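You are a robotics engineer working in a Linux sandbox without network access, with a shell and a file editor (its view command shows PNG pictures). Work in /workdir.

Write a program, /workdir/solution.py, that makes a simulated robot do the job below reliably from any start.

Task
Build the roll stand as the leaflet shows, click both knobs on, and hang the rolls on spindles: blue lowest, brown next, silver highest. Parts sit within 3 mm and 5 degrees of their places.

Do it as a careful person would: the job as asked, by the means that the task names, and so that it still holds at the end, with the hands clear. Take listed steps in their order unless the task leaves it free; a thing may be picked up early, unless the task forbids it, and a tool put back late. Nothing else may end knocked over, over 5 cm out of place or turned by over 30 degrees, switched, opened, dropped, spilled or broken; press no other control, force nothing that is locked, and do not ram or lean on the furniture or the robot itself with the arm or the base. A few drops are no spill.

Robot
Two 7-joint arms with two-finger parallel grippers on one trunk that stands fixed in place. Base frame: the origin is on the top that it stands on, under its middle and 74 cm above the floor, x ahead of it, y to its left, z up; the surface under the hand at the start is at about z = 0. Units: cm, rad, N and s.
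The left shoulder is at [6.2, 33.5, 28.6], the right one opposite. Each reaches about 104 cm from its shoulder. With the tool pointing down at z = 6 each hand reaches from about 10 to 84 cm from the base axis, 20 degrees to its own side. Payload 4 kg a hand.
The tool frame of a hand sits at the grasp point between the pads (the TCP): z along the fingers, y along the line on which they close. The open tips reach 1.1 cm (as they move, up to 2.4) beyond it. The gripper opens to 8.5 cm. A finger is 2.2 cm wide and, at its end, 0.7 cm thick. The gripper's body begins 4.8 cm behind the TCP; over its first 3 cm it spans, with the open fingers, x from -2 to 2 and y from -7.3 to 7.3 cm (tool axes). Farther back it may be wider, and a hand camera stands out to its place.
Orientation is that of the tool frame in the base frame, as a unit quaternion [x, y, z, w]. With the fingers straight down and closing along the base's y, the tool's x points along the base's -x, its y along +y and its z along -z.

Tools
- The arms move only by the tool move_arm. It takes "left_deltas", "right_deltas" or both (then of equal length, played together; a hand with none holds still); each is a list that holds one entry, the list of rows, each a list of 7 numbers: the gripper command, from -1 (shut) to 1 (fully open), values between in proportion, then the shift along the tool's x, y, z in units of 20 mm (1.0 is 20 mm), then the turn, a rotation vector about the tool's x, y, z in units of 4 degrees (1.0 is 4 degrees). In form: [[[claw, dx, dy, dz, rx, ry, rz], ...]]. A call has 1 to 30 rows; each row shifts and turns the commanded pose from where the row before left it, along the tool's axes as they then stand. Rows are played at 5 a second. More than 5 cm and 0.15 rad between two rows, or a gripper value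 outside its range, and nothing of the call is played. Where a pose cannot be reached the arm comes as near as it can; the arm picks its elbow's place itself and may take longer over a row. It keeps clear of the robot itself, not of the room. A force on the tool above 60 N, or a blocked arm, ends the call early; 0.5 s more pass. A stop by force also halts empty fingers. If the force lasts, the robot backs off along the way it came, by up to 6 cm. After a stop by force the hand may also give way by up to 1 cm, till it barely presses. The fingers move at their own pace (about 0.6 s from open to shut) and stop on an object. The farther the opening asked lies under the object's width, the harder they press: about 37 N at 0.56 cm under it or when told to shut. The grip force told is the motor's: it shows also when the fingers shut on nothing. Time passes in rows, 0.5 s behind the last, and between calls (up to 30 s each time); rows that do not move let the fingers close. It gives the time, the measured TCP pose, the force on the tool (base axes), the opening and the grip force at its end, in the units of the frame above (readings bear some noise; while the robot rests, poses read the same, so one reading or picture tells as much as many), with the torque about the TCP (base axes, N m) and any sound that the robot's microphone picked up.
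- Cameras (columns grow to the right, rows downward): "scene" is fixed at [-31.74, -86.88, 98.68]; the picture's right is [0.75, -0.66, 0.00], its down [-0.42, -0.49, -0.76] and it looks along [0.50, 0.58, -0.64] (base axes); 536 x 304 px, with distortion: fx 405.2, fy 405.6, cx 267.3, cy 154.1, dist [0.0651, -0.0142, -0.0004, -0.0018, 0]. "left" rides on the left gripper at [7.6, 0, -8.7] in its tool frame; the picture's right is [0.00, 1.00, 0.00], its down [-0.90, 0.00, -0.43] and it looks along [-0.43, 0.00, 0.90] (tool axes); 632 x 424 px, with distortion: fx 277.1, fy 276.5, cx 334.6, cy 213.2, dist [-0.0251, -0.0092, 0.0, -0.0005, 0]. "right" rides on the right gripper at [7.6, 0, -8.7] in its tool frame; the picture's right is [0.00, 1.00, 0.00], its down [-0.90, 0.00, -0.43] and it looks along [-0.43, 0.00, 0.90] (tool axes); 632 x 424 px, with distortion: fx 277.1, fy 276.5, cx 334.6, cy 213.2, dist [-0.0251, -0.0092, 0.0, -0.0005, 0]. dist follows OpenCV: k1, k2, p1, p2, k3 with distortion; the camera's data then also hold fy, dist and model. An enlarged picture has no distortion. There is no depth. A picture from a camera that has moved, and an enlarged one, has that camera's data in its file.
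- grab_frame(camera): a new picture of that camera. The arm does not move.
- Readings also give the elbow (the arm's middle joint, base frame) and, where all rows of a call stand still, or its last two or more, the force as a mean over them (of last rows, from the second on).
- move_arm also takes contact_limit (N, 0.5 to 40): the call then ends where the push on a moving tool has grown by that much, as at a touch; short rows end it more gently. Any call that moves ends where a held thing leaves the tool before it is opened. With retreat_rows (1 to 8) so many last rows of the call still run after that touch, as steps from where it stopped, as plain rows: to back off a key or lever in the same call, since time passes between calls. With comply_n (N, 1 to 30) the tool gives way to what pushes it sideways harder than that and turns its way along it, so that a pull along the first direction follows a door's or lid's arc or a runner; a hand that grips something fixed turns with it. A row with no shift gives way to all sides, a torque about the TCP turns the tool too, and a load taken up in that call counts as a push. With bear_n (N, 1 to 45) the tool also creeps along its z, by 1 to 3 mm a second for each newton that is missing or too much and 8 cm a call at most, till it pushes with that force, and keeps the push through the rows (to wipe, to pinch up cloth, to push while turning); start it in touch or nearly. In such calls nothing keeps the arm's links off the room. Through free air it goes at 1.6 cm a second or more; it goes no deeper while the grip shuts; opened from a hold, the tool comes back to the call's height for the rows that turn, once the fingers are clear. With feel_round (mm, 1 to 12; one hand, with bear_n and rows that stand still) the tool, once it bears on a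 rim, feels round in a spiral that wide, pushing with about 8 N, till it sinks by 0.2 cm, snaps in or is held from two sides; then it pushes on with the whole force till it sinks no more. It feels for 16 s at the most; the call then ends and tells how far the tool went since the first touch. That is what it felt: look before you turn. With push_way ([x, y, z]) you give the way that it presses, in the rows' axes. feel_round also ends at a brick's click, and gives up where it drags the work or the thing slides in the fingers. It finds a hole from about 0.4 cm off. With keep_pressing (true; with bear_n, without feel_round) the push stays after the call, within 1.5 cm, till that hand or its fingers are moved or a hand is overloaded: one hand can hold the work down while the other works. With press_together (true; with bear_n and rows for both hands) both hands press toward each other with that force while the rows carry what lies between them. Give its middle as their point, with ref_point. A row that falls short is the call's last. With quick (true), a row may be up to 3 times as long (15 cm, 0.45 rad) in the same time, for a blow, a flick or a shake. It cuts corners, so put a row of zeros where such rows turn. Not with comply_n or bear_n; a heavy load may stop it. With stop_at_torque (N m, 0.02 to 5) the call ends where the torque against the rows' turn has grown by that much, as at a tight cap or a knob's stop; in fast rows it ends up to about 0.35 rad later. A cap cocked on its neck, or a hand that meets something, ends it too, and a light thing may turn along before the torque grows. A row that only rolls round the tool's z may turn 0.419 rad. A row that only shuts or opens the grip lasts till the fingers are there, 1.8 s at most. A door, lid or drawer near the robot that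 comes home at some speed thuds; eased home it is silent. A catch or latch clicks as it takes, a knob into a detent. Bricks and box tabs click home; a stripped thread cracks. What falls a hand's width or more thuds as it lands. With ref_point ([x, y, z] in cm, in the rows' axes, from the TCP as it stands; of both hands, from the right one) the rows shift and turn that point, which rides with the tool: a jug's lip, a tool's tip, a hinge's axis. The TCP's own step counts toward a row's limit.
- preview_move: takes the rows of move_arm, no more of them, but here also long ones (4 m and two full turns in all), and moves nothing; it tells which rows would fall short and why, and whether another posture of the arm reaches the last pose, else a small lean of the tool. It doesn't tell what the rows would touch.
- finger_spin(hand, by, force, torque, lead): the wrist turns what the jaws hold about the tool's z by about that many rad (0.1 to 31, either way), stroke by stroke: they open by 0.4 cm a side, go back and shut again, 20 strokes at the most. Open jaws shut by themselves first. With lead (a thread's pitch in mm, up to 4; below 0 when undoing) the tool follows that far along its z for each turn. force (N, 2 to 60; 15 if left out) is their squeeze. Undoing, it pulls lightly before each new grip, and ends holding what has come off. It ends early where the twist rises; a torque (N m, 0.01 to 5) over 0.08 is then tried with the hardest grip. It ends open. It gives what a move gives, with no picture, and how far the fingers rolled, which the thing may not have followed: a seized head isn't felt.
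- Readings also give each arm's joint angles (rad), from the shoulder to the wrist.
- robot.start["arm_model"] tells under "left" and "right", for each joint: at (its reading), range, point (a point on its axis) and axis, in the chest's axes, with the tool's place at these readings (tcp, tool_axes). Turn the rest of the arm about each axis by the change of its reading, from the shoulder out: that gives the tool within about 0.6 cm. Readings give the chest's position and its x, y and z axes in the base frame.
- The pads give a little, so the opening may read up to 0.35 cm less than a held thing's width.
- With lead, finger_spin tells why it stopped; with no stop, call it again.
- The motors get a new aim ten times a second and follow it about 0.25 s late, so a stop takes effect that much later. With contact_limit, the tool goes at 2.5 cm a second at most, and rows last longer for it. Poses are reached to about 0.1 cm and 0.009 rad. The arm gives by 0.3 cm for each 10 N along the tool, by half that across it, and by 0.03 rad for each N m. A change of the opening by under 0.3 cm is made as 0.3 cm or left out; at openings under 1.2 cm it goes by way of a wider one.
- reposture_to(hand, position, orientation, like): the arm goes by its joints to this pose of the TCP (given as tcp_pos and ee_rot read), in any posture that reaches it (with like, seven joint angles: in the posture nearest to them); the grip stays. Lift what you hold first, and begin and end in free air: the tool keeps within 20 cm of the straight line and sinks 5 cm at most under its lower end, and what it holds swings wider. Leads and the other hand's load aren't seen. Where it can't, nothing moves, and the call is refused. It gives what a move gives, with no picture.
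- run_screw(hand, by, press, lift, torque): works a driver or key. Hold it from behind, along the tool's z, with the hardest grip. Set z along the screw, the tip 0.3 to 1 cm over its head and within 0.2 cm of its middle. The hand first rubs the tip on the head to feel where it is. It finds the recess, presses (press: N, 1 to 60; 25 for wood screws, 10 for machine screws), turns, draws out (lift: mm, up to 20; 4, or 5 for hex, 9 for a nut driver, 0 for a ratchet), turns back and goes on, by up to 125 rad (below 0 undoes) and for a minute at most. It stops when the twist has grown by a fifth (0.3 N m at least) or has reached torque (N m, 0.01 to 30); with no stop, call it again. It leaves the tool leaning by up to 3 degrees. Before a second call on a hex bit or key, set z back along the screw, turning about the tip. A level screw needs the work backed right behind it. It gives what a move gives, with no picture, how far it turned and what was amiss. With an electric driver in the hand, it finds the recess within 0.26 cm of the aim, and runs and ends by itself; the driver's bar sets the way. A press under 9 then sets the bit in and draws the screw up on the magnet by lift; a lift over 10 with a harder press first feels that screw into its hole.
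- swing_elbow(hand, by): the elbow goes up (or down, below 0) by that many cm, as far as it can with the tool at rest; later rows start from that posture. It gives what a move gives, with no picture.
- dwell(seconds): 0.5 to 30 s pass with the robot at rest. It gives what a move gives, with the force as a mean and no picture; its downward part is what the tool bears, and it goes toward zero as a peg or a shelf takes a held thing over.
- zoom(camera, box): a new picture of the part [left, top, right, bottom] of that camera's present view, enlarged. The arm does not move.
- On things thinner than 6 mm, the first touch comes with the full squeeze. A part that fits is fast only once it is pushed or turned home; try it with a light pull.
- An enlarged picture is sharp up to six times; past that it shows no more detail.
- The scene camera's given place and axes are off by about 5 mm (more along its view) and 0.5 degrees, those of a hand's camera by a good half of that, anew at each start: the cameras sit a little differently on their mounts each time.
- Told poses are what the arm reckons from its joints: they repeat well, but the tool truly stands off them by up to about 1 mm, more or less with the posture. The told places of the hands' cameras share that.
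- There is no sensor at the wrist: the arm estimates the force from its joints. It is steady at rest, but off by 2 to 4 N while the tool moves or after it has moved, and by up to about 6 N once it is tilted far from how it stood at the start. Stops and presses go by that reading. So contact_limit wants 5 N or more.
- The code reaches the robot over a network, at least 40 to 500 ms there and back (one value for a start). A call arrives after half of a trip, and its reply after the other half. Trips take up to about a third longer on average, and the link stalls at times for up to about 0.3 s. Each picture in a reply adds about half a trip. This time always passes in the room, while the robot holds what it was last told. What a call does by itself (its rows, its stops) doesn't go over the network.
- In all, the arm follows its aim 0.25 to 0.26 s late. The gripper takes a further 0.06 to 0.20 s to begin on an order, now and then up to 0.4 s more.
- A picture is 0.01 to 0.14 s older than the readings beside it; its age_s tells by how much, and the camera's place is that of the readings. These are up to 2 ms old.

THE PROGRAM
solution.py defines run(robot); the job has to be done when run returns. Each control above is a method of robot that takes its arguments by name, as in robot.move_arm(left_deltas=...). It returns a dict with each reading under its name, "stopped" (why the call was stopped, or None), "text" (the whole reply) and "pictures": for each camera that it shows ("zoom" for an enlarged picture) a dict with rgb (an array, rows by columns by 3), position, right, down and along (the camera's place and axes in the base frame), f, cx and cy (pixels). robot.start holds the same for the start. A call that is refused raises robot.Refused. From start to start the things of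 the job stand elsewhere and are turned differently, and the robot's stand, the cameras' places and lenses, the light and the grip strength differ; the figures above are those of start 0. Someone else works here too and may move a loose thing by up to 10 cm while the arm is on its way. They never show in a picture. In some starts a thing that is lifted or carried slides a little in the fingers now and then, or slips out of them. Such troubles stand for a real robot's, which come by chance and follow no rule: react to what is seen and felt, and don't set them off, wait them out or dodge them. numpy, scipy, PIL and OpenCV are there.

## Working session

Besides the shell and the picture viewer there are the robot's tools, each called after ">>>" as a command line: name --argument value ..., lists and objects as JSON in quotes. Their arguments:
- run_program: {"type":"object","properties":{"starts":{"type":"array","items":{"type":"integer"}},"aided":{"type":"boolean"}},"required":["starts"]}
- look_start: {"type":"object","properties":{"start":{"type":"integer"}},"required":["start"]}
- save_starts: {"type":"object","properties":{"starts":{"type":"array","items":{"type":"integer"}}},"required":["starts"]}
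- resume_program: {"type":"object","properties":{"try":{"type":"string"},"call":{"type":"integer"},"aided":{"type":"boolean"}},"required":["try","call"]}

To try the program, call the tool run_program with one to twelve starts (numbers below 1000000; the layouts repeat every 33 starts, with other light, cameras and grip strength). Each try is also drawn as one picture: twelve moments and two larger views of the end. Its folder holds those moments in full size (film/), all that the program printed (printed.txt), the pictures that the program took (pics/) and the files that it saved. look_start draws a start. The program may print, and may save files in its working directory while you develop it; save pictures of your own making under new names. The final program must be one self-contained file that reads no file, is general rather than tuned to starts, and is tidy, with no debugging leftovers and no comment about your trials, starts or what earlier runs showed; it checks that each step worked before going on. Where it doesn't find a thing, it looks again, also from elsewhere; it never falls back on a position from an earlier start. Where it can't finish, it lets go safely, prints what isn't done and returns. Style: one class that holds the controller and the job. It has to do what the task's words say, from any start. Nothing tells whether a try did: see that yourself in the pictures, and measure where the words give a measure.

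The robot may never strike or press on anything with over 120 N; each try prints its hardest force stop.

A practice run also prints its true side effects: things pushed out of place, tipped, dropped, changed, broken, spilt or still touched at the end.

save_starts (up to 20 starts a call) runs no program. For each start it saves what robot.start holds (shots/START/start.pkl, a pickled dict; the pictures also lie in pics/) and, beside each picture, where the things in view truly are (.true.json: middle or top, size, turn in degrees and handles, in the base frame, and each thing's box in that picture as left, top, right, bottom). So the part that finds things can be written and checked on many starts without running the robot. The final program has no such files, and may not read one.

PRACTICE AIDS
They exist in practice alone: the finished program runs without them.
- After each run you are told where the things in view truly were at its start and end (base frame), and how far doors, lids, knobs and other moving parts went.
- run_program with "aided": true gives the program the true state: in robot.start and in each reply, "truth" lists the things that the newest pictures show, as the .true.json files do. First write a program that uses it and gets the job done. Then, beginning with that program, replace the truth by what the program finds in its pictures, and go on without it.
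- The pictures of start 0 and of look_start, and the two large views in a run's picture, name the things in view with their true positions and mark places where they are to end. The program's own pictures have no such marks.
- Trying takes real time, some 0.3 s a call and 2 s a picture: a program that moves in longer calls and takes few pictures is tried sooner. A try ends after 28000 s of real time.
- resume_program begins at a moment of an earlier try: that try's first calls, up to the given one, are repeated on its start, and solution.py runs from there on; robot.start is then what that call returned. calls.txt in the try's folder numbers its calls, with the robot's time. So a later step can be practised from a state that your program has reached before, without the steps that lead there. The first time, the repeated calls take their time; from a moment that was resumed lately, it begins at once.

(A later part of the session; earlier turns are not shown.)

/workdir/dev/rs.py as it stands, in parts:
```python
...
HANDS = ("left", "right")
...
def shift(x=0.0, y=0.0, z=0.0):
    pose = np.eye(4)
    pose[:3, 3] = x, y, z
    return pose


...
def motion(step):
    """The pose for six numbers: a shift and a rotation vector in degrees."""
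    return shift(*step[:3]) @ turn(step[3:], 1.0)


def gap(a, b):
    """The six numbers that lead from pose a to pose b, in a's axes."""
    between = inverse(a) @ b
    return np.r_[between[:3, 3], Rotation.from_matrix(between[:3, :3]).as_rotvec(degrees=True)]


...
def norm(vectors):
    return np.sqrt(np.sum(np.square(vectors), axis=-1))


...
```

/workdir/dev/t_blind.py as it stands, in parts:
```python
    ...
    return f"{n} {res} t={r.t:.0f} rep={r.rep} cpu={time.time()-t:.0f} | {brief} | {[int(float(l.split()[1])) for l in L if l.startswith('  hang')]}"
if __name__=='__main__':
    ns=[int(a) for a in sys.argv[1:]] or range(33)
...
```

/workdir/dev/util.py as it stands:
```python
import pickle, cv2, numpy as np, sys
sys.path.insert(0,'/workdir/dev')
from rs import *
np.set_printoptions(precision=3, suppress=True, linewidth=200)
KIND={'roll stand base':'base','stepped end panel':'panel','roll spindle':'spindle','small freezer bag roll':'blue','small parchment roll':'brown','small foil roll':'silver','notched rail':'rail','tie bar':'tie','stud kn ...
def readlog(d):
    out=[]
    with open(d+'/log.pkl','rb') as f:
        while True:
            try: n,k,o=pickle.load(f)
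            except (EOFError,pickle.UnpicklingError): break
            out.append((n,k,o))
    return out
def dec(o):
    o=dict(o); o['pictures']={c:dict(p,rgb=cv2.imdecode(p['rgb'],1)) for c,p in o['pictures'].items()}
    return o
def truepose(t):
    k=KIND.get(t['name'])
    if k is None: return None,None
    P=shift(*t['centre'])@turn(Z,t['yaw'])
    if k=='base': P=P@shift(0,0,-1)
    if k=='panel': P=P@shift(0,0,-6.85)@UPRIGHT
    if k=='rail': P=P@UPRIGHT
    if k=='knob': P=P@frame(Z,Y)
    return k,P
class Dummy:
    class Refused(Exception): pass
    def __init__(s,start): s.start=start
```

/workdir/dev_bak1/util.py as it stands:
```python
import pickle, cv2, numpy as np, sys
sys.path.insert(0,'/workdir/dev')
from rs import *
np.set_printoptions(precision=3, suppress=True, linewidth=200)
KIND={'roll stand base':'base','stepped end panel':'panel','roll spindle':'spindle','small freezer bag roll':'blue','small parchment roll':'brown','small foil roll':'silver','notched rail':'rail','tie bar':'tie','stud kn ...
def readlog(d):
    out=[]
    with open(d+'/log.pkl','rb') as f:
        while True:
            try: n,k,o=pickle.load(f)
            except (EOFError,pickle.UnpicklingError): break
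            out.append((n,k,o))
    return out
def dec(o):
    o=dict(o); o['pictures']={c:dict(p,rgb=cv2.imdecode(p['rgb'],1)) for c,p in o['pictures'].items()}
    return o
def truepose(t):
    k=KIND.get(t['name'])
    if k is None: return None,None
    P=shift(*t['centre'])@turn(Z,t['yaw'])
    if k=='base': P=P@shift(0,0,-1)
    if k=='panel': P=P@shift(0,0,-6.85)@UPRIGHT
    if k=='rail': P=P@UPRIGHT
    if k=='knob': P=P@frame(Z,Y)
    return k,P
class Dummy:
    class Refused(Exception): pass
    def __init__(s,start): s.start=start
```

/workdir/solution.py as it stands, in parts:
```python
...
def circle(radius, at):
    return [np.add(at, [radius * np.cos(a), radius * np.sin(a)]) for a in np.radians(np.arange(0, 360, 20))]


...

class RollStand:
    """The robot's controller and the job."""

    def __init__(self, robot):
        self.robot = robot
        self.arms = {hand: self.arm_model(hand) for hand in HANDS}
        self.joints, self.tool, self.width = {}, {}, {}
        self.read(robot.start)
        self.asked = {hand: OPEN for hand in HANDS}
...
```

>>> run_program --starts '[71,68]' --aided true

```text
start 71: the program crashed; ended at 328 s after 176 calls; force stops 0; side effects: none; picture: runs/012_start71/film.png
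truly, at the start (base frame, cm): roll stand base middle [36.6, 13.7, 1.0], turned -96.0 degrees; stepped end panel middle [44.5, 45.0, 8.9], turned -90.0 degrees; stepped end panel middle [49.2, 45.0, 8.9], turned -90.0 degrees; roll spindle middle [28.7, -22.0, 2.6], turned -90.0 degrees; small freezer bag roll middle [32.0, 45.0, 3.8], turned -90.0 degrees; roll spindle middle [33.5, -22.0, 2.6], turned -90.0 degrees; small parchment roll middle [39.3, 45.0, 3.9], turned -90.0 degrees; roll spindle middle [38.3, -22.0, 2.6], turned -90.0 degrees; small foil roll middle [16.8, 50.5, 1.7], turned -89.0 degrees; notched rail middle [48.8, -22.0, 2.5], turned -90.0 degrees; tie bar middle [43.6, -22.0, 2.3], turned -90.0 degrees; stud knob middle [15.1, -19.8, 1.1], turned -119.0 degrees; stud knob middle [15.5, -6.9, 1.1], turned 91.0 degrees; grey draining board middle [36.0, -22.0, 1.2], turned -90.0 degrees; roll stand leaflet middle [62.5, 11.5, 13.3], turned -90.0 degrees; grey draining board middle [36.0, 45.0, 1.8], turned -90.0 degrees
truly, at the end (base frame, cm): roll stand base middle [36.6, 13.7, 1.0], turned -96.0 degrees; stepped end panel middle [37.8, 25.0, 8.9], turned -5.0 degrees; stepped end panel middle [35.5, 2.5, 8.9], turned -6.0 degrees; roll spindle middle [28.8, -22.0, 2.6], turned -90.0 degrees; small freezer bag roll middle [32.0, 45.0, 3.8], turned -90.0 degrees; roll spindle middle [33.6, -22.0, 2.6], turned -90.0 degrees; small parchment roll middle [39.3, 45.0, 3.9], turned -90.0 degrees; roll spindle middle [38.4, -22.0, 2.6], turned -90.0 degrees; small foil roll middle [16.8, 50.5, 1.7], turned -89.0 degrees; notched rail middle [27.5, 14.7, 4.7], turned -96.0 degrees; tie bar middle [46.0, 12.8, 15.1], turned 84.0 degrees; stud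 knob middle [44.9, 1.4, 16.6], turned -109.0 degrees; stud knob middle [47.2, 24.1, 16.6], turned 102.0 degrees; roll stand leaflet middle [62.5, 11.5, 13.3], turned -90.0 degrees; grey draining board middle [36.1, -22.0, 1.2], turned -90.0 degrees
0.   -0.06 -0.08 -0.18] 0.45
  misfit 0.22
  confirm rail 0.55 0.24 [ 0.01  0.1  -0.01  0.06 -0.09 -0.61]
tie right 1.31 200.7
 pick tie right [-0.06 -0.1   0.05  0.01  0.07  0.  ] 0.7 61
  hand [-0.05  0.09  0.05  0.14  0.13] 0.69 29
  hand [-0.04  0.09  0.09  0.41  0.09] 0.59 29 [-0.21 -0.15 -0.06  0.17  0.    0.07] 0.4
  hand [-0.03  0.1   0.08  0.36  0.09] 0.55 29 [-0.01 -0.04  0.02 -0.03  0.07  0.05] 0.43
  lower -0.07 [-0.9, -1.6, 6.9] False
  hand [-0.03  0.09  0.08  0.53 -0.01] 0.63 27 [-0.04 -0.01  0.02 -0.07  0.07 -0.05] 0.41
  misfit 0.11
  confirm tie 0.55 0.13 [-0.01  0.04 -0.1  -0.01  0.1  -0.05]
knob left 1.07 238.5
 pick knob 2 left [ 0.2  -0.01 -0.05 -0.17  0.04 -0.01] 0.51 13
  hand [-0.05  0.05  0.12 -1.13  0.  ] 0.3 6
  hand [-0.01  0.05  0.07 -1.09  0.  ] 0.39 6 [ 0.15  0.12 -0.   -0.   -0.16  0.03] 0.28
  hand [-0.01  0.05  0.07 -1.04  0.  ] 0.37 6 [-0.05 -0.07  0.01 -0.06 -0.06 -0.1 ] 0.28
  lower 0.14 [-0.5, -0.2, 2.1] True
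  push -0.13 [-2.9, 0.2, 21.1] , 1.0]]
heard: snap
  hand [ 0.04  0.04 -0.09 -2.52 -0.  ] 0.35 6 [ 0.1   0.04  0.13 -0.34  0.03  0.17] 0.33
  misfit 0.16
  confirm knob 2 0.46 0.35 [ 0.33 -0.06  0.08 -0.25 -1.52  0.14]
knob left 1.01 287.9
 pick knob 1 left [ 0.17 -0.03 -0.05 -0.24 -0.02 -0.01] 0.49 13
  hand [ 0.    0.05  0.07 -1.51 -0.  ] 0.29 6
  hand [ 0.05  0.04 -0.   -1.27 -0.  ] 0.37 6 [-0.04 -0.12 -0.03  0.06  0.24 -0.26] 0.47
  hand [ 0.05  0.05 -0.01 -1.23 -0.  ] 0.37 6 [-0.1  -0.03 -0.01 -0.04  0.07  0.08] 0.47
  lower 0.13 [-0.3, 0.2, 2.2] True
  push -0.09 [-3.6, -1.2, 19.9] 
heard: snap
  hand [ 0.14  0.04 -0.09 -3.13 -0.  ] 0.32 6 [ 0.07 -0.01  0.04 -0.24  0.11 -0.03] 0.5
  misfit 0.12
Traceback (most recent call last):
  File "solution.py", line 1578, in run
    (j.hang if kind in SEATS else j.fit_on)(kind, place)
    ~~~~~~~~~~~~~~~~~~~~~~~~~~~~~~~~~~~~~~~^^^^^^^^^^^^^
  File "solution.py", line 1433, in fit_on
    self.release(hand)
    ~~~~~~~~~~~~^^^^^^
  File "solution.py", line 1322, in release
    self.move(hand, self.tool[hand] @ shift(z=-2), step=1.0)
    ~~~~~~~~~^^^^^^^^^^^^^^^^^^^^^^^^^^^^^^^^^^^^^^^^^^^^^^^
  File "solution.py", line 795, in move
    raise Trouble(f"the {hand} hand did not get there ({stopped})")
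<run_path>.Trouble: the left hand did not get there (None)

start 68: the program crashed; ended at 359 s after 198 calls; force stops 0; side effects: wraps foil broken; wraps spindle is still touched; wraps foil is still touched; picture: runs/012_start68/film.png
truly, at the start (base frame, cm): roll stand base middle [29.5, 14.5, 1.0], turned 62.0 degrees; stepped end panel middle [43.2, 48.6, 8.9], turned -92.0 degrees; stepped end panel middle [47.9, 48.4, 8.9], turned -92.0 degrees; roll spindle middle [28.7, -22.0, 2.6], turned -90.0 degrees; small freezer bag roll middle [30.7, 49.2, 3.8], turned -92.0 degrees; roll spindle middle [33.5, -22.0, 2.6], turned -90.0 degrees; small parchment roll middle [38.0, 48.8, 3.9], turned -92.0 degrees; roll spindle middle [38.3, -22.0, 2.6], turned -90.0 degrees; small foil roll middle [14.4, 46.7, 2.4], turned -171.0 degrees; notched rail middle [48.8, -22.0, 2.5], turned -90.0 degrees; tie bar middle [43.6, -22.0, 2.3], turned -90.0 degrees; stud knob middle [9.2, -6.2, 1.1], turned 51.0 degrees; stud knob middle [22.8, -18.2, 2.1], turned -165.0 degrees; grey draining board middle [36.0, -22.0, 1.2], turned -90.0 degrees; roll stand leaflet middle [63.1, 9.5, 13.3], turned -90.0 degrees
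truly, at the end (base frame, cm): roll stand base middle [29.5, 14.5, 1.0], turned 62.0 degrees; stepped end panel middle [24.2, 4.5, 8.9], turned 152.0 degrees; stepped end panel middle [34.8, 24.5, 8.9], turned 152.0 degrees; roll spindle middle [28.7, -22.0, 2.6], turned -90.0 degrees; small freezer bag roll middle [30.7, 49.2, 3.8], turned -92.0 degrees; roll spindle middle [33.5, -22.0, 2.6], turned -90.0 degrees; small parchment roll middle [38.0, 48.8, 3.9], turned -92.0 degrees; roll spindle middle [34.2, -45.2, 25.3], turned -90.0 degrees; small foil roll middle [14.4, 46.7, 2.4], turned -171.0 degrees; notched rail middle [37.6, 10.2, 4.7], turned -118.0 degrees; tie bar middle [21.3, 19.0, 15.1], turned -118.0 degrees; stud knob middle [23.4, 32.1, 1.0], turned -99.0 degrees; stud knob middle [15.9, 9.0, 16.8], turned -178.0 degrees; grey draining board middle [34.7, 49.0, 1.8], turned -92.0 degrees; grey draining board middle [36.0, -22.0, 1.2], turned -90.0 degrees
.03 -0.03  0.01  0.21  0.07  0.06] 0.22
  hand [-0.04  0.01  0.21 -0.15  0.08] 0.41 27 [ 0.01  0.03 -0.02  0.11 -0.1   0.01] 0.32
  lower -0.04 [-0.7, -0.4, 5.8] False
  hand [-0.04  0.01  0.2  -0.22  0.09] 0.4 27 [ 0.03 -0.08  0.03 -0.11  0.17 -0.03] 0.31
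  misfit 0.17
  confirm tie 0.58 0.12 [ 0.06  0.03 -0.05  0.12 -0.18 -0.  ]
knob left 0.55 235.4
 pick knob 2 left [ 0.05 -0.14 -0.03 -0.12  0.05 -0.  ] 0.53 13
  hand [-0.04 -0.03  0.02 -1.18  0.  ] 0.46 8
  hand [-0.05 -0.02  0.02 -0.94  0.  ] 0.37 8 [ 0.03  0.09  0.02 -0.15  0.17  0.07] 0.6
  hand [-0.02 -0.05 -0.02 -0.52  0.  ] 0.34 7 [ 0.03  0.08 -0.    0.13 -0.09 -0.07] 0.59
  lower 1.1 [-0.3, 0.5, -0.6] True
  push -0.25 [0.3, 2.0, 25.6] , 1.0]]
  hand [ 0.22  0.02  0.14 -0.71 -0.  ] 0.24 4 [-0.06 -0.06  0.04 -0.1  -0.18 -0.24] 0.57
  misfit 0.51
  confirm knob 2 0.19 0.56 [-0.54 -0.02  0.14  0.1   0.13 -0.17]
knob left 2.93 283.1
 pick knob 1 left [ 0.01 -0.16 -0.05 -0.   -0.1   0.  ] 0.52 13
  hand [-0.13 -0.03  0.09 -0.41 -0.  ] 0.45 7
  hand [-0.15 -0.02  0.11 -0.01  0.  ] 0.44 7 [ 0.02  0.02  0.07  0.   -0.07  0.07] 0.44
  hand [-0.15 -0.01  0.12 -0.08 -0.01] 0.39 7 [ 0.   -0.05  0.01 -0.05 -0.01  0.02] 0.47
  lower 1.04 [1.8, -1.2, 0.1] True
  push -0.47 [3.6, -1.6, 20.2] , 1.0]]
  hand [-0.09 -0.02  0.18 -1.16 -0.  ] 0.23 7 [ 0.05  0.09  0.19 -0.66  0.06  0.43] 0.38
  misfit 1.05
  confirm knob 1 0.09 0.9 [-0.63 -0.1   0.62 -0.2  -0.85  0.73]
spindle right 4.44 317.1
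 pick spindle 2 right [-0.02 -0.06 -0.04 -0.    0.04 -0.05] 0.56 32
  hand [ 0.06  0.   -0.11 -0.53 -0.17] 0.45 23
silver left 0.88 339.7
 pick silver left [-0.05  0.04  0.18  0.   -0.64 -0.04] 0.43 54
Traceback (most recent call last):
  File "solution.py", line 1578, in run
    (j.hang if kind in SEATS else j.fit_on)(kind, place)
    ~~~~~~~~~~~~~~~~~~~~~~~~~~~~~~~~~~~~~~~^^^^^^^^^^^^^
  File "solution.py", line 1521, in hang
    roll, spindle = self.take_pair(kind, place)
                    ~~~~~~~~~~~~~~^^^^^^^^^^^^^
  File "solution.py", line 1516, in take_pair
    self.pick(plan)
    ~~~~~~~~~^^^^^^
  File "solution.py", line 1296, in pick
    raise Trouble(f"the {hand} hand has no proper hold on the {part.name} ({self.width[hand]})")
<run_path>.Trouble: the left hand has no proper hold on the silver (2.88)
```

```bash
cd /workdir && cat > dev/calls.py <<'E'
from util import *
d=sys.argv[1]; a,b=int(sys.argv[2]),int(sys.argv[3])
L=readlog('/workdir/runs/'+d)
for i,(n,k,o) in list(enumerate(L))[a:b]:
    if isinstance(o,str): print(i,n,'REFUSED',o[:200]); continue
    if n=='grab_frame': print(i,'pic',k['camera']); continue
    h='left' if 'left_deltas' in k or k.get('hand')=='left' else 'right'
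    rows=np.array(k[h+'_deltas'][0]) if n=='move_arm' else np.zeros((0,7))
    opt={x:y for x,y in k.items() if 'deltas' not in x and n=='move_arm'}
    print(i,n[:4],h[0],len(rows),'g%.2f'%((rows[-1,0]+1)*4.25) if len(rows) else '',(rows[:,1:4].sum(0)*2).round(2),opt or '','t',o['t'],o[h+'_tcp_pos'],'F',o[h+'_force'],'w',o[h+'_grip_width'],o[h+'_grasp_force'],(o['stopped'] or '')[:70],o.get('heard',''))
E
cd dev; python3 calls.py 012_start68 132 200 | cut -c1-210; python3 calls.py 012_start71 168 200| cut -c1-210; ls ../runs/012_start68/pics | grep png | tr '\n' ' '
```

```text
132 pic left
133 move l 2 g4.10 [0.03 0.14 2.08]  t 257.8 [22.77, -18.16, 8.93] F [1.6, -1.3, -0.9] w 4.08 0.1  
134 move l 11 g4.10 [-0.01  0.    5.14] {'contact_limit': 10} t 260.6 [22.72, -18.18, 3.61] F [0.6, 0.0, 0.8] w 4.03 0.2  
135 move l 1 g0.00 [0. 0. 0.]  t 261.9 [22.72, -18.19, 3.64] F [0.5, 0.0, 0.8] w 2.09 25.9  
136 move l 3 g0.00 [-0.02  0.01 -2.  ]  t 263.2 [22.72, -18.17, 5.67] F [1.3, 0.1, 0.1] w 2.09 25.6  
137 move l 3 g0.00 [-0.08  0.01 -5.12]  t 264.5 [22.73, -18.12, 10.82] F [1.8, 0.2, -0.9] w 2.09 26.4  
138 pic left
139 move l 11 g0.00 [-17.4  -21.34 -12.51]  t 267.8 [16.09, 8.84, 22.66] F [1.0, 1.5, -0.8] w 2.09 25.5  
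140 pic left
141 move l 2 g0.00 [-0.13 -0.08  2.57]  t 269.4 [16.07, 8.86, 20.08] F [2.0, 0.9, 0.4] w 2.09 25.4  
142 move l 1 g0.00 [-0.03 -0.06 -0.01]  t 270.3 [16.06, 8.98, 20.1] F [3.1, 0.1, 0.3] w 2.09 25.4  
143 move l 1 g0.00 [0.03 0.04 0.01]  t 271.2 [16.05, 9.0, 20.08] F [3.4, -0.1, -0.5] w 2.09 26.2  
144 pic left
145 move l 1 g0.00 [-0.03  0.07  0.03]  t 272.6 [15.98, 8.88, 20.07] F [2.5, 0.8, -0.2] w 2.09 25.4  
146 move l 1 g0.00 [-0.02 -0.07  0.02]  t 273.4 [16.03, 9.01, 20.05] F [1.5, -0.3, 0.7] w 2.09 25.6  
147 move l 1 g0.00 [-0.01  0.07  0.  ]  t 274.3 [15.99, 8.87, 20.05] F [1.1, -0.3, 0.2] w 2.09 25.8  
148 move l 9 g0.00 [-0.06 -0.08  2.2 ] {'contact_limit': 8} t 276.1 [15.97, 8.88, 19.35] F [-0.3, 0.5, -0.6] w 2.09 26.0 stopped in row 6 (left hand): the force on the tool changed by as much 
149 move l 10 g0.00 [-0.04 -0.08  2.3 ] {'contact_limit': 36} t 278.8 [16.0, 8.86, 18.0] F [0.3, 2.0, 25.6] w 2.04 25.6  
150 pic left
151 move l 1 g2.90 [0. 0. 0.]  t 280.8 [16.01, 8.81, 17.99] F [2.0, -2.8, 1.4] w 2.93 0.1  
152 move l 2 g2.90 [ 0. -0. -2.]  t 281.9 [16.02, 8.98, 19.09] F [4.5, 0.5, -0.5] w 2.93 0.0  
153 move l 2 g2.90 [ 0.  0. -5.]  t 283.1 [15.93, 9.07, 24.05] F [0.8, -0.1, -0.6] w 2.93 0.1  
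154 pic left
155 move l 1 g4.10 [0. 0. 0.]  t 286.1 [15.92, 9.08, 24.03] F [0.6, -0.4, -1.6] w 4.13 0.1  
156 move l 8 g4.10 [ 3.75 16.3   6.13]  t 288.6 [11.51, -7.04, 17.94] F [2.7, -0.5, -0.2] w 4.13 0.0  
157 move l 5 g4.10 [ 2.08 -0.01  7.75]  t 290.3 [11.36, -7.04, 9.92] F [1.7, 1.1, 1.3] w 4.13 0.1  
158 pic left
159 move l 2 g4.10 [-0.09 -0.06  2.08]  t 291.7 [10.8, -6.73, 7.91] F [3.2, -0.7, 0.2] w 4.13 0.1  
160 move l 10 g4.10 [-0.02  0.04  4.97] {'contact_limit': 10} t 294.4 [9.54, -6.33, 3.12] F [-1.7, 0.3, 1.6] w 4.13 0.3  
161 move l 1 g0.00 [0. 0. 0.]  t 295.7 [9.55, -6.33, 3.13] F [-1.6, 0.4, 1.6] w 2.04 25.7  
162 move l 3 g0.00 [-0.53  0.01 -1.93]  t 297.0 [9.54, -6.24, 5.13] F [0.9, 1.1, -2.0] w 2.04 26.4  
163 move l 3 g0.00 [-1.34  0.06 -4.82]  t 298.3 [9.56, -6.33, 10.16] F [0.6, 0.3, -2.2] w 2.04 25.8  
164 pic left
165 move l 15 g0.00 [ -1.87 -38.67 -12.3 ]  t 302.4 [27.03, 28.7, 23.11] F [2.3, -0.7, -0.6] w 2.04 25.6  
166 pic left
167 move l 2 g0.00 [0.66 0.07 2.39]  t 303.9 [27.11, 28.54, 20.68] F [-0.6, 2.4, 1.2] w 2.04 25.6  
168 move l 1 g0.00 [-0.08 -0.04  0.07]  t 304.7 [27.0, 28.61, 20.58] F [0.4, 2.7, 1.9] w 2.04 25.7  
169 move l 1 g0.00 [ 0.02 -0.03 -0.06]  t 305.6 [27.03, 28.61, 20.7] F [2.0, 2.7, 0.2] w 2.04 26.2  
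170 pic left
171 move l 1 g0.00 [ 0.06 -0.01  0.04]  t 306.9 [27.16, 28.65, 20.57] F [2.1, 1.4, -0.3] w 2.04 26.1  
172 move l 1 g0.00 [-0.07  0.08 -0.06]  t 307.8 [27.01, 28.51, 20.65] F [0.5, 1.2, -1.4] w 2.04 25.6  
173 move l 1 g0.00 [ 0.02 -0.11  0.  ]  t 308.6 [27.09, 28.65, 20.69] F [0.4, 0.8, -1.7] w 2.04 25.7  
174 move l 9 g0.00 [0.57 0.05 2.17] {'contact_limit': 8} t 310.5 [27.06, 28.65, 19.88] F [1.8, -1.2, 0.1] w 2.04 25.6 stopped in row 6 (left hand): the force on the tool changed by as much 
175 move l 9 g0.00 [0.6  0.03 2.15] {'contact_limit': 36} t 312.9 [27.52, 28.43, 18.37] F [3.6, -1.6, 20.2] w 2.04 25.4  
176 pic left
177 move l 1 g2.90 [0. 0. 0.]  t 315.0 [27.55, 28.4, 18.33] F [1.9, -1.8, 0.5] w 2.93 0.0  
178 move l 2 g2.90 [ 0.  0. -2.]  t 316.0 [27.59, 28.38, 19.53] F [0.6, 0.9, -1.1] w 2.93 0.1  
179 move l 2 g2.90 [ 0.  0. -5.]  t 317.1 [28.68, 27.75, 24.42] F [0.3, 1.6, -1.0] w 2.93 0.0  
180 pic left
181 move r 1 g3.40 [0. 0. 0.]  t 327.4 [21.8, -43.91, 30.2] F [2.2, 1.2, -0.9] w 3.29 0.0  
182 move r 17 g3.40 [-42.04 -15.7   10.29]  t 331.5 [38.37, -6.21, 10.6] F [1.5, 0.2, -0.3] w 3.29 0.0  
183 pic right
184 move r 2 g3.40 [0.03 0.08 1.94]  t 333.0 [38.28, -6.78, 8.79] F [-0.3, 2.4, 0.2] w 3.29 0.0  
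185 move r 11 g3.40 [-0.05 -0.02  5.04] {'contact_limit': 10} t 335.9 [38.3, -8.01, 3.86] F [2.7, 1.5, 1.6] w 3.29 0.0  
186 move r 1 g0.00 [0. 0. 0.]  t 337.1 [38.28, -7.98, 3.88] F [1.7, 1.5, 0.5] w 1.56 25.8  
187 move r 3 g0.00 [ 0.49 -0.01 -1.94]  t 338.4 [38.31, -7.96, 5.87] F [1.7, 1.9, -0.3] w 1.56 25.5  
188 move r 3 g0.00 [ 1.28  0.01 -4.86]  t 339.7 [38.27, -8.01, 10.97] F [0.8, 1.5, -2.0] w 1.56 25.9  
189 pic right
190 move l 1 g5.10 [0. 0. 0.]  t 341.1 [28.68, 27.76, 24.38] F [0.5, 1.8, -1.0] w 5.11 0.1  
191 move r 11 g0.00 [ 26.71   4.42 -15.05]  t 344.4 [34.0, -31.96, 29.99] F [1.8, 1.5, -1.2] w 1.56 25.3  
192 move l 5 g5.10 [-4.62 -7.15 -4.84]  t 346.3 [28.64, 35.79, 29.97] F [-0.1, 0.0, 0.5] w 5.11 0.0  
193 move l 11 g5.10 [-10.93 -15.59  19.05]  t 349.1 [16.94, 49.56, 10.79] F [2.8, 0.5, -1.2] w 5.11 0.1  
194 repo l 0  [0. 0. 0.]  t 352.9 [16.97, 49.51, 10.65] F [2.3, -1.0, 0.2] w 5.11 0.1  
195 pic left
196 move l 2 g5.10 [-0.12  0.04  1.74]  t 354.4 [17.14, 49.01, 8.99] F [1.8, 0.0, 1.4] w 5.11 0.0  
197 move l 11 g5.10 [-0.1  -0.03  5.  ] {'contact_limit': 10} t 357.3 [17.6, 47.65, 4.27] F [2.7, 1.8, 1.0] w 5.11 0.0  
198 move l 1 g0.00 [0. 0. 0.]  t 359.0 [17.56, 47.67, 4.28] F [1.9, 2.0, 1.5] w 2.88 20.6  
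168 pic left
169 move l 1 g0.00 [-0.06 -0.02  0.03]  t 317.2 [44.79, 1.63, 20.16] F [-0.9, -0.4, 0.2] w 2.03 31.6  
170 move l 1 g0.00 [0.   0.05 0.02]  t 318.2 [44.69, 1.57, 20.14] F [-0.8, -0.1, 0.6] w 2.03 31.8  
171 move l 1 g0.00 [-0.07 -0.04 -0.01]  t 319.1 [44.76, 1.74, 20.18] F [0.1, -0.9, 0.0] w 2.03 31.2  
172 move l 9 g0.00 [0.06 0.   2.24] {'contact_limit': 8} t 322.0 [44.74, 1.53, 18.47] F [-0.3, 0.2, 2.2] w 2.03 31.9 stopped in row 9 (left hand): the force on the tool changed by as much 
173 move l 6 g0.00 [-0.12  0.01  1.32] {'contact_limit': 36} t 324.0 [44.84, 1.47, 18.25] F [-3.6, -1.2, 19.9] w 2.03 31.3  snap
174 pic left
175 move l 1 g2.90 [0. 0. 0.]  t 326.3 [44.84, 1.45, 18.24] F [-1.0, -1.6, -0.5] w 2.96 0.1  
176 move l 2 g2.90 [ 0.  0. -2.]  t 327.5 [44.74, 1.74, 19.16] F [-0.5, 1.2, -0.7] w 2.96 0.0  
000_left.png 000_right.png 000_scene.png 002_left.png 005_right.png 009_right.png 011_right.png 014_right.png 016_left.png 020_left.png 023_left.png 026_left.png 029_left.png 033_right.png 036_right.png 042_left.png 049_left.png 054_left.png 059_left.png 065_left.png 069_left.png 074_left.png 081_left.png 083_left.png 085_left.png 091_left.png 095_left.png 100_right.png 107_right.png 109_right.png 113_right.png 118_right.png 122_right.png 126_right.png 132_right.png 137_right.png 141_right.png 147_right.png 151_right.png 158_left.png 165_left.png 167_left.png 172_left.png 178_left.png 182_left.png 187_left.png 193_left.png 196_left.png 200_left.png 206_left.png 210_left.png 214_right.png 220_right.png 227_left.png 
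```

```bash
cd /workdir && ls runs/012_start71 && head -c 600 runs/012_start71/calls.txt && cat > dev/t_cmd.py <<'E'
from util import *
def pose(o,h):
    P=shift(*o[h+'_tcp_pos']); P[:3,:3]=Rotation.from_quat(o[h+'_ee_rot']).as_matrix(); return P
for d in sys.argv[1:]:
    L=readlog('/workdir/runs/'+d); meas={h:pose(L[0][2],h) for h in HANDS}; cmd=dict(meas); A=[];B=[];S=[];chain={h:0 for h in HANDS}
    for i,(n,k,o) in enumerate(L[1:],1):
        if not isinstance(o,dict) or 'left_tcp_pos' not in o: continue
        h='left' if 'left_deltas' in k or k.get('hand')=='left' else 'right'; now=pose(o,h)
        if n=='move_arm' and not o['stopped'] and 'bear_n' not in k:
            M=np.eye(4)
            for r in k[h+'_deltas'][0]: M=M@motion(np.array(r[1:])*[2,2,2,4,4,4])
            cmd[h]=cmd[h]@M; chain[h]+=1
            A.append(gap(cmd[h],now)); B.append(gap(meas[h]@M,now)); S.append((i,norm(M[:3,3]),chain[h]))
        else: cmd[h]=now; chain[h]=0
        meas[h]=now
    A,B,S=map(np.array,(A,B,S))
    for nm,m in (('small',(S[:,1]>1e-6)&(S[:,1]<.5)),('mid',(S[:,1]>=.5)&(S[:,1]<8)),('big',S[:,1]>=8)):
        print(d,nm,m.sum(),'cmd',np.median(abs(A[m]),0),'meas',np.median(abs(B[m]),0))
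    for s,a,b in list(zip(S,A,B))[40:75]: print(s.round(2),a.round(2),b.round(2))
E
cd dev; python3 t_cmd.py 012_start68
```

```text
calls.txt
ck_102.pkl
ck_125.pkl
ck_153.pkl
ck_21.pkl
ck_48.pkl
ck_75.pkl
film
film.png
log.pkl
pics
printed.txt
solution.py
1 2.8 s reposture_to
2 3.1 s grab_frame
3 6.3 s move_arm
4 6.7 s grab_frame
5 11.6 s move_arm
6 16.2 s move_arm
7 16.5 s grab_frame
8 19.5 s move_arm
9 21.3 s move_arm
10 21.6 s grab_frame
11 25.2 s move_arm
12 25.5 s grab_frame
13 30.7 s move_arm
14 31.0 s grab_frame
15 36.0 s move_arm
16 40.8 s move_arm
17 41.1 s grab_frame
18 44.5 s move_arm
19 44.8 s grab_frame
20 60.7 s move_arm
21 61.0 s grab_frame
22 76.6 s move_arm
23 79.8 s move_arm
24 80.1 s grab_frame
25 81.5 s move_arm
26 84.5 s move_arm
27 85.9 s move_arm
28 87.3 s move_arm
29 88.7 s move_arm
30 89.0 s grab_frame
31 91.3 s move_ar012_start68 small 25 cmd [0.074 0.087 0.04  0.081 0.193 0.159] meas [0.039 0.05  0.024 0.132 0.171 0.145]
012_start68 mid 57 cmd [0.054 0.057 0.06  0.106 0.242 0.104] meas [0.028 0.034 0.045 0.098 0.108 0.08 ]
012_start68 big 33 cmd [0.024 0.054 0.054 0.119 0.143 0.16 ] meas [0.049 0.024 0.061 0.111 0.161 0.12 ]
[67.    2.35 13.  ] [ 0.1  -0.02  0.05 -0.15  0.1   0.21] [ 0.01  0.04 -0.04  0.05  0.03  0.03]
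[69.    0.07 14.  ] [ 0.14 -0.04  0.09 -0.06  0.12  0.21] [ 0.04 -0.02  0.04  0.09  0.02 -0.  ]
[73.  0.  1.] [0.   0.   0.01 0.   0.   0.  ] [0.   0.   0.01 0.   0.   0.  ]
[74.  2.  2.] [-0.02  0.04 -0.04  0.    0.    0.  ] [-0.02  0.04 -0.05  0.    0.    0.  ]
[75.  5.  3.] [-0.04  0.05 -0.03  0.03  0.11 -0.  ] [-0.02  0.    0.01  0.03  0.11 -0.  ]
[77.  0.  2.] [-0.02  0.05 -0.14 -0.13  0.18  0.22] [-0.02  0.03 -0.02  0.08  0.08  0.02]
[78.   24.49  4.  ] [ 0.01 -0.03 -0.04 -0.11  0.34  0.11] [ 0.09 -0.04 -0.04 -0.09  0.23  0.11]
[79.   37.11  3.  ] [-0.13  0.05 -0.1   0.08  0.35  0.38] [ 0.01 -0.01  0.02  0.11  0.19  0.12]
[81.  2.  4.] [-0.11  0.04 -0.06 -0.02  0.1   0.21] [ 0.01 -0.01  0.05 -0.11 -0.25 -0.17]
[82.    4.95  5.  ] [-0.1   0.08 -0.02  0.03  0.34  0.04] [ 0.    0.04  0.03  0.06  0.24 -0.16]
[83.  0.  6.] [-0.08  0.05 -0.09  0.03  0.34  0.04] [ 0.02 -0.03 -0.06  0.    0.    0.  ]
[84.  2.  7.] [-0.1   0.04 -0.04  0.03  0.34  0.04] [-0.01 -0.01  0.05  0.    0.    0.  ]
[85.    5.02  8.  ] [-0.15  0.04 -0.12 -0.07  0.09  0.36] [-0.02 -0.01 -0.08 -0.11 -0.26  0.31]
[87. 33.  9.] [ 0.01  0.24 -0.18  0.13 -0.02  0.34] [-0.02 -0.   -0.02  0.15 -0.14 -0.01]
[89.    2.85 10.  ] [ 0.04  0.18 -0.2   0.07 -0.04  0.23] [ 0.03 -0.06 -0.02 -0.06 -0.02 -0.11]
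[90.    0.07 11.  ] [-0.01  0.22 -0.22  0.01 -0.06  0.27] [-0.05  0.04 -0.02 -0.06 -0.02  0.04]
[91.    0.07 12.  ] [ 0.04  0.16 -0.27 -0.05 -0.07  0.16] [ 0.05 -0.06 -0.04 -0.06 -0.02 -0.11]
[93.    0.08 13.  ] [-0.04  0.25 -0.17 -0.04  0.1   0.22] [-0.08  0.08  0.1   0.02  0.17  0.06]
[94.    0.15 14.  ] [ 0.    0.26 -0.18 -0.02  0.27  0.12] [ 0.04  0.01 -0.01  0.02  0.17 -0.1 ]
[95.    3.41 15.  ] [ 0.01  0.22 -0.4   0.06  0.35  0.03] [-0.01 -0.04 -0.22  0.08  0.08 -0.1 ]
[97.  0. 16.] [-0.    0.22 -0.25  0.06  0.35  0.03] [-0.01  0.    0.15  0.    0.    0.  ]
[98.  2. 17.] [-0.02  0.21 -0.28  0.06  0.35  0.03] [-0.   -0.01 -0.03  0.    0.    0.  ]
[99.  5. 18.] [-0.08  0.26 -0.21 -0.04  0.29  0.03] [-0.03  0.05  0.07 -0.1  -0.06 -0.  ]
[101.   0.  19.] [-0.05  0.25 -0.24  0.06  0.35  0.03] [ 0.03 -0.01 -0.03  0.1   0.06  0.  ]
[102.    32.09  20.  ] [-0.14  0.01 -0.1  -0.    0.2   0.43] [ 0.01 -0.19 -0.04  0.11 -0.14  0.4 ]
[104.     1.91  21.  ] [-0.17 -0.04 -0.13  0.21  0.01  0.2 ] [-0.04 -0.05 -0.03  0.21 -0.18 -0.24]
[105.     5.03  22.  ] [-0.18 -0.02 -0.09 -0.07 -0.02  0.45] [-0.01  0.04  0.03 -0.28 -0.03  0.25]
[106.   0.  23.] [-0.22 -0.03 -0.08 -0.07  0.31  0.45] [-0.04 -0.01  0.01  0.    0.32  0.01]
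[107.   2.  24.] [-0.24 -0.02 -0.14  0.09  0.47  0.46] [-0.01  0.01 -0.06  0.16  0.16  0.  ]
[108.     4.98  25.  ] [-0.24  0.02 -0.17  0.06  0.37  0.22] [ 0.05  0.03 -0.03 -0.03 -0.1  -0.24]
[110.   9.   5.] [-0.04 -0.03  0.06 -0.23 -0.34  0.23] [-0.07 -0.    0.08 -0.12 -0.69  0.11]
[111.     8.04  26.  ] [-0.3  -0.03 -0.13  0.12  0.31  0.33] [-0.01 -0.06  0.04  0.06 -0.06  0.11]
[112.    45.14  27.  ] [-0.03  0.27 -0.28 -0.02  0.15 -0.09] [ 0.05 -0.01  0.1  -0.27 -0.07 -0.42]
[114.     2.21  28.  ] [-0.01  0.32 -0.26  0.14  0.37  0.15] [0.01 0.05 0.02 0.16 0.23 0.24]
[115.     0.06  29.  ] [-0.1   0.24 -0.28 -0.03  0.26  0.38] [-0.09 -0.08 -0.02 -0.17 -0.11  0.23]
```

```bash
cd /workdir && cat > dev/replay.py <<'E'
"""Replays a logged run through its own solution.py and draws what the program believed on each picture: /tmp/ov/<run>_<call>.png"""
import sys, os, pickle, cv2, numpy as np, runpy, io, contextlib
sys.path.insert(0,'/workdir/dev')
from util import readlog, dec
def replay(d, first=0, last=10**6, code=None, each=None):
    L=readlog('/workdir/runs/'+d); os.makedirs('/tmp/ov',exist_ok=True); os.chdir('/tmp/ov')
    G=runpy.run_path(code or f'/workdir/runs/{d}/solution.py'); g=G['run'].__globals__; R=g['RollStand']; state={}
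    class Done(BaseException): pass
    class Player:
        class Refused(Exception): pass
        def __init__(s,r): s.start=dec(L[0][2]); s.n=0; s.t0=0; s.sim=0
        def __getattr__(s,n):
            def f(**k):
                flush(); s.n+=1
                if s.n>=len(L) or s.n>last: raise Done
                assert L[s.n][0]==n,(s.n,n,L[s.n][0])
                if isinstance(L[s.n][2],str): raise s.Refused(L[s.n][2])
                return dec(L[s.n][2])
            return f
    def flush():
        if 'v' in state:
            j,v,n=state.pop('v')
            if n>=first:
                if each: each(g,j,v,n)
                cv2.imwrite(f'/tmp/ov/{d}_{n}.png',draw(g,j,v))
    look=R.look
    def spy(j,*a,**k):
        v=look(j,*a,**k); state['v']=(j,v,j.robot.n); return v
    R.look=spy; g['Rec']=Player; g['dump']=lambda *a:None
    try: G['run'](None)
    except Done: pass
    except Exception as e: print('ended:',repr(e))
    flush()
def draw(g,j,v,sc=2):
    im=np.uint8(np.clip(255*(v.image/255)**.7,0,255))[...,::-1].copy(); im=cv2.resize(im,None,fx=sc,fy=sc,interpolation=cv2.INTER_CUBIC)
    for p in j.parts.values():
        e=g['outline'](p,v,j.parts.values())
        for (u,w),r in zip((e.pixels+.5)*sc-.5,e.rim): cv2.circle(im,(int(u*16),int(w*16)),14,(0,255,0) if r else (255,0,255),-1,cv2.LINE_AA,4)
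    return im
if __name__=='__main__':
    with contextlib.redirect_stdout(io.StringIO()) as out: replay(sys.argv[1],*map(int,sys.argv[2:4]))
    print(out.getvalue()[-200:])
E
cat > dev/crop.py <<'E'
import sys,cv2,numpy as np
d,box,cols,sc=sys.argv[1],[int(a) for a in sys.argv[2].split(',')],int(sys.argv[3]),float(sys.argv[4])
ims=[]
for n in sys.argv[5:]:
    im=cv2.imread(f'/tmp/ov/{d}_{n}.png')[2*box[1]:2*box[3],2*box[0]:2*box[2]]; im=cv2.resize(im,None,fx=sc/2,fy=sc/2,interpolation=cv2.INTER_AREA if sc<2 else cv2.INTER_CUBIC); cv2.putText(im,n,(4,16),0,.55,(0,255,255),2); ims.append(im)
while len(ims)%cols: ims.append(0*ims[0])
cv2.imwrite('/workdir/pics/m.png',np.vstack([np.hstack(ims[k:k+cols]) for k in range(0,len(ims),cols)]))
E
cd dev; time python3 replay.py 012_start68 130 && python3 crop.py 012_start68 250,170,420,330 4 2 132 138 144 150 158 164 170 176
```

```text
 [ 0.06  0.   -0.11 -0.53 -0.17] 0.45 23
silver left 0.88 339.7
 pick silver left [-0.05  0.04  0.18  0.   -0.64 -0.04] 0.43 54
ended: Trouble('the left hand has no proper hold on the silver (2.88)')

real	0m57.884s
user	0m57.907s
sys	0m0.476s
```

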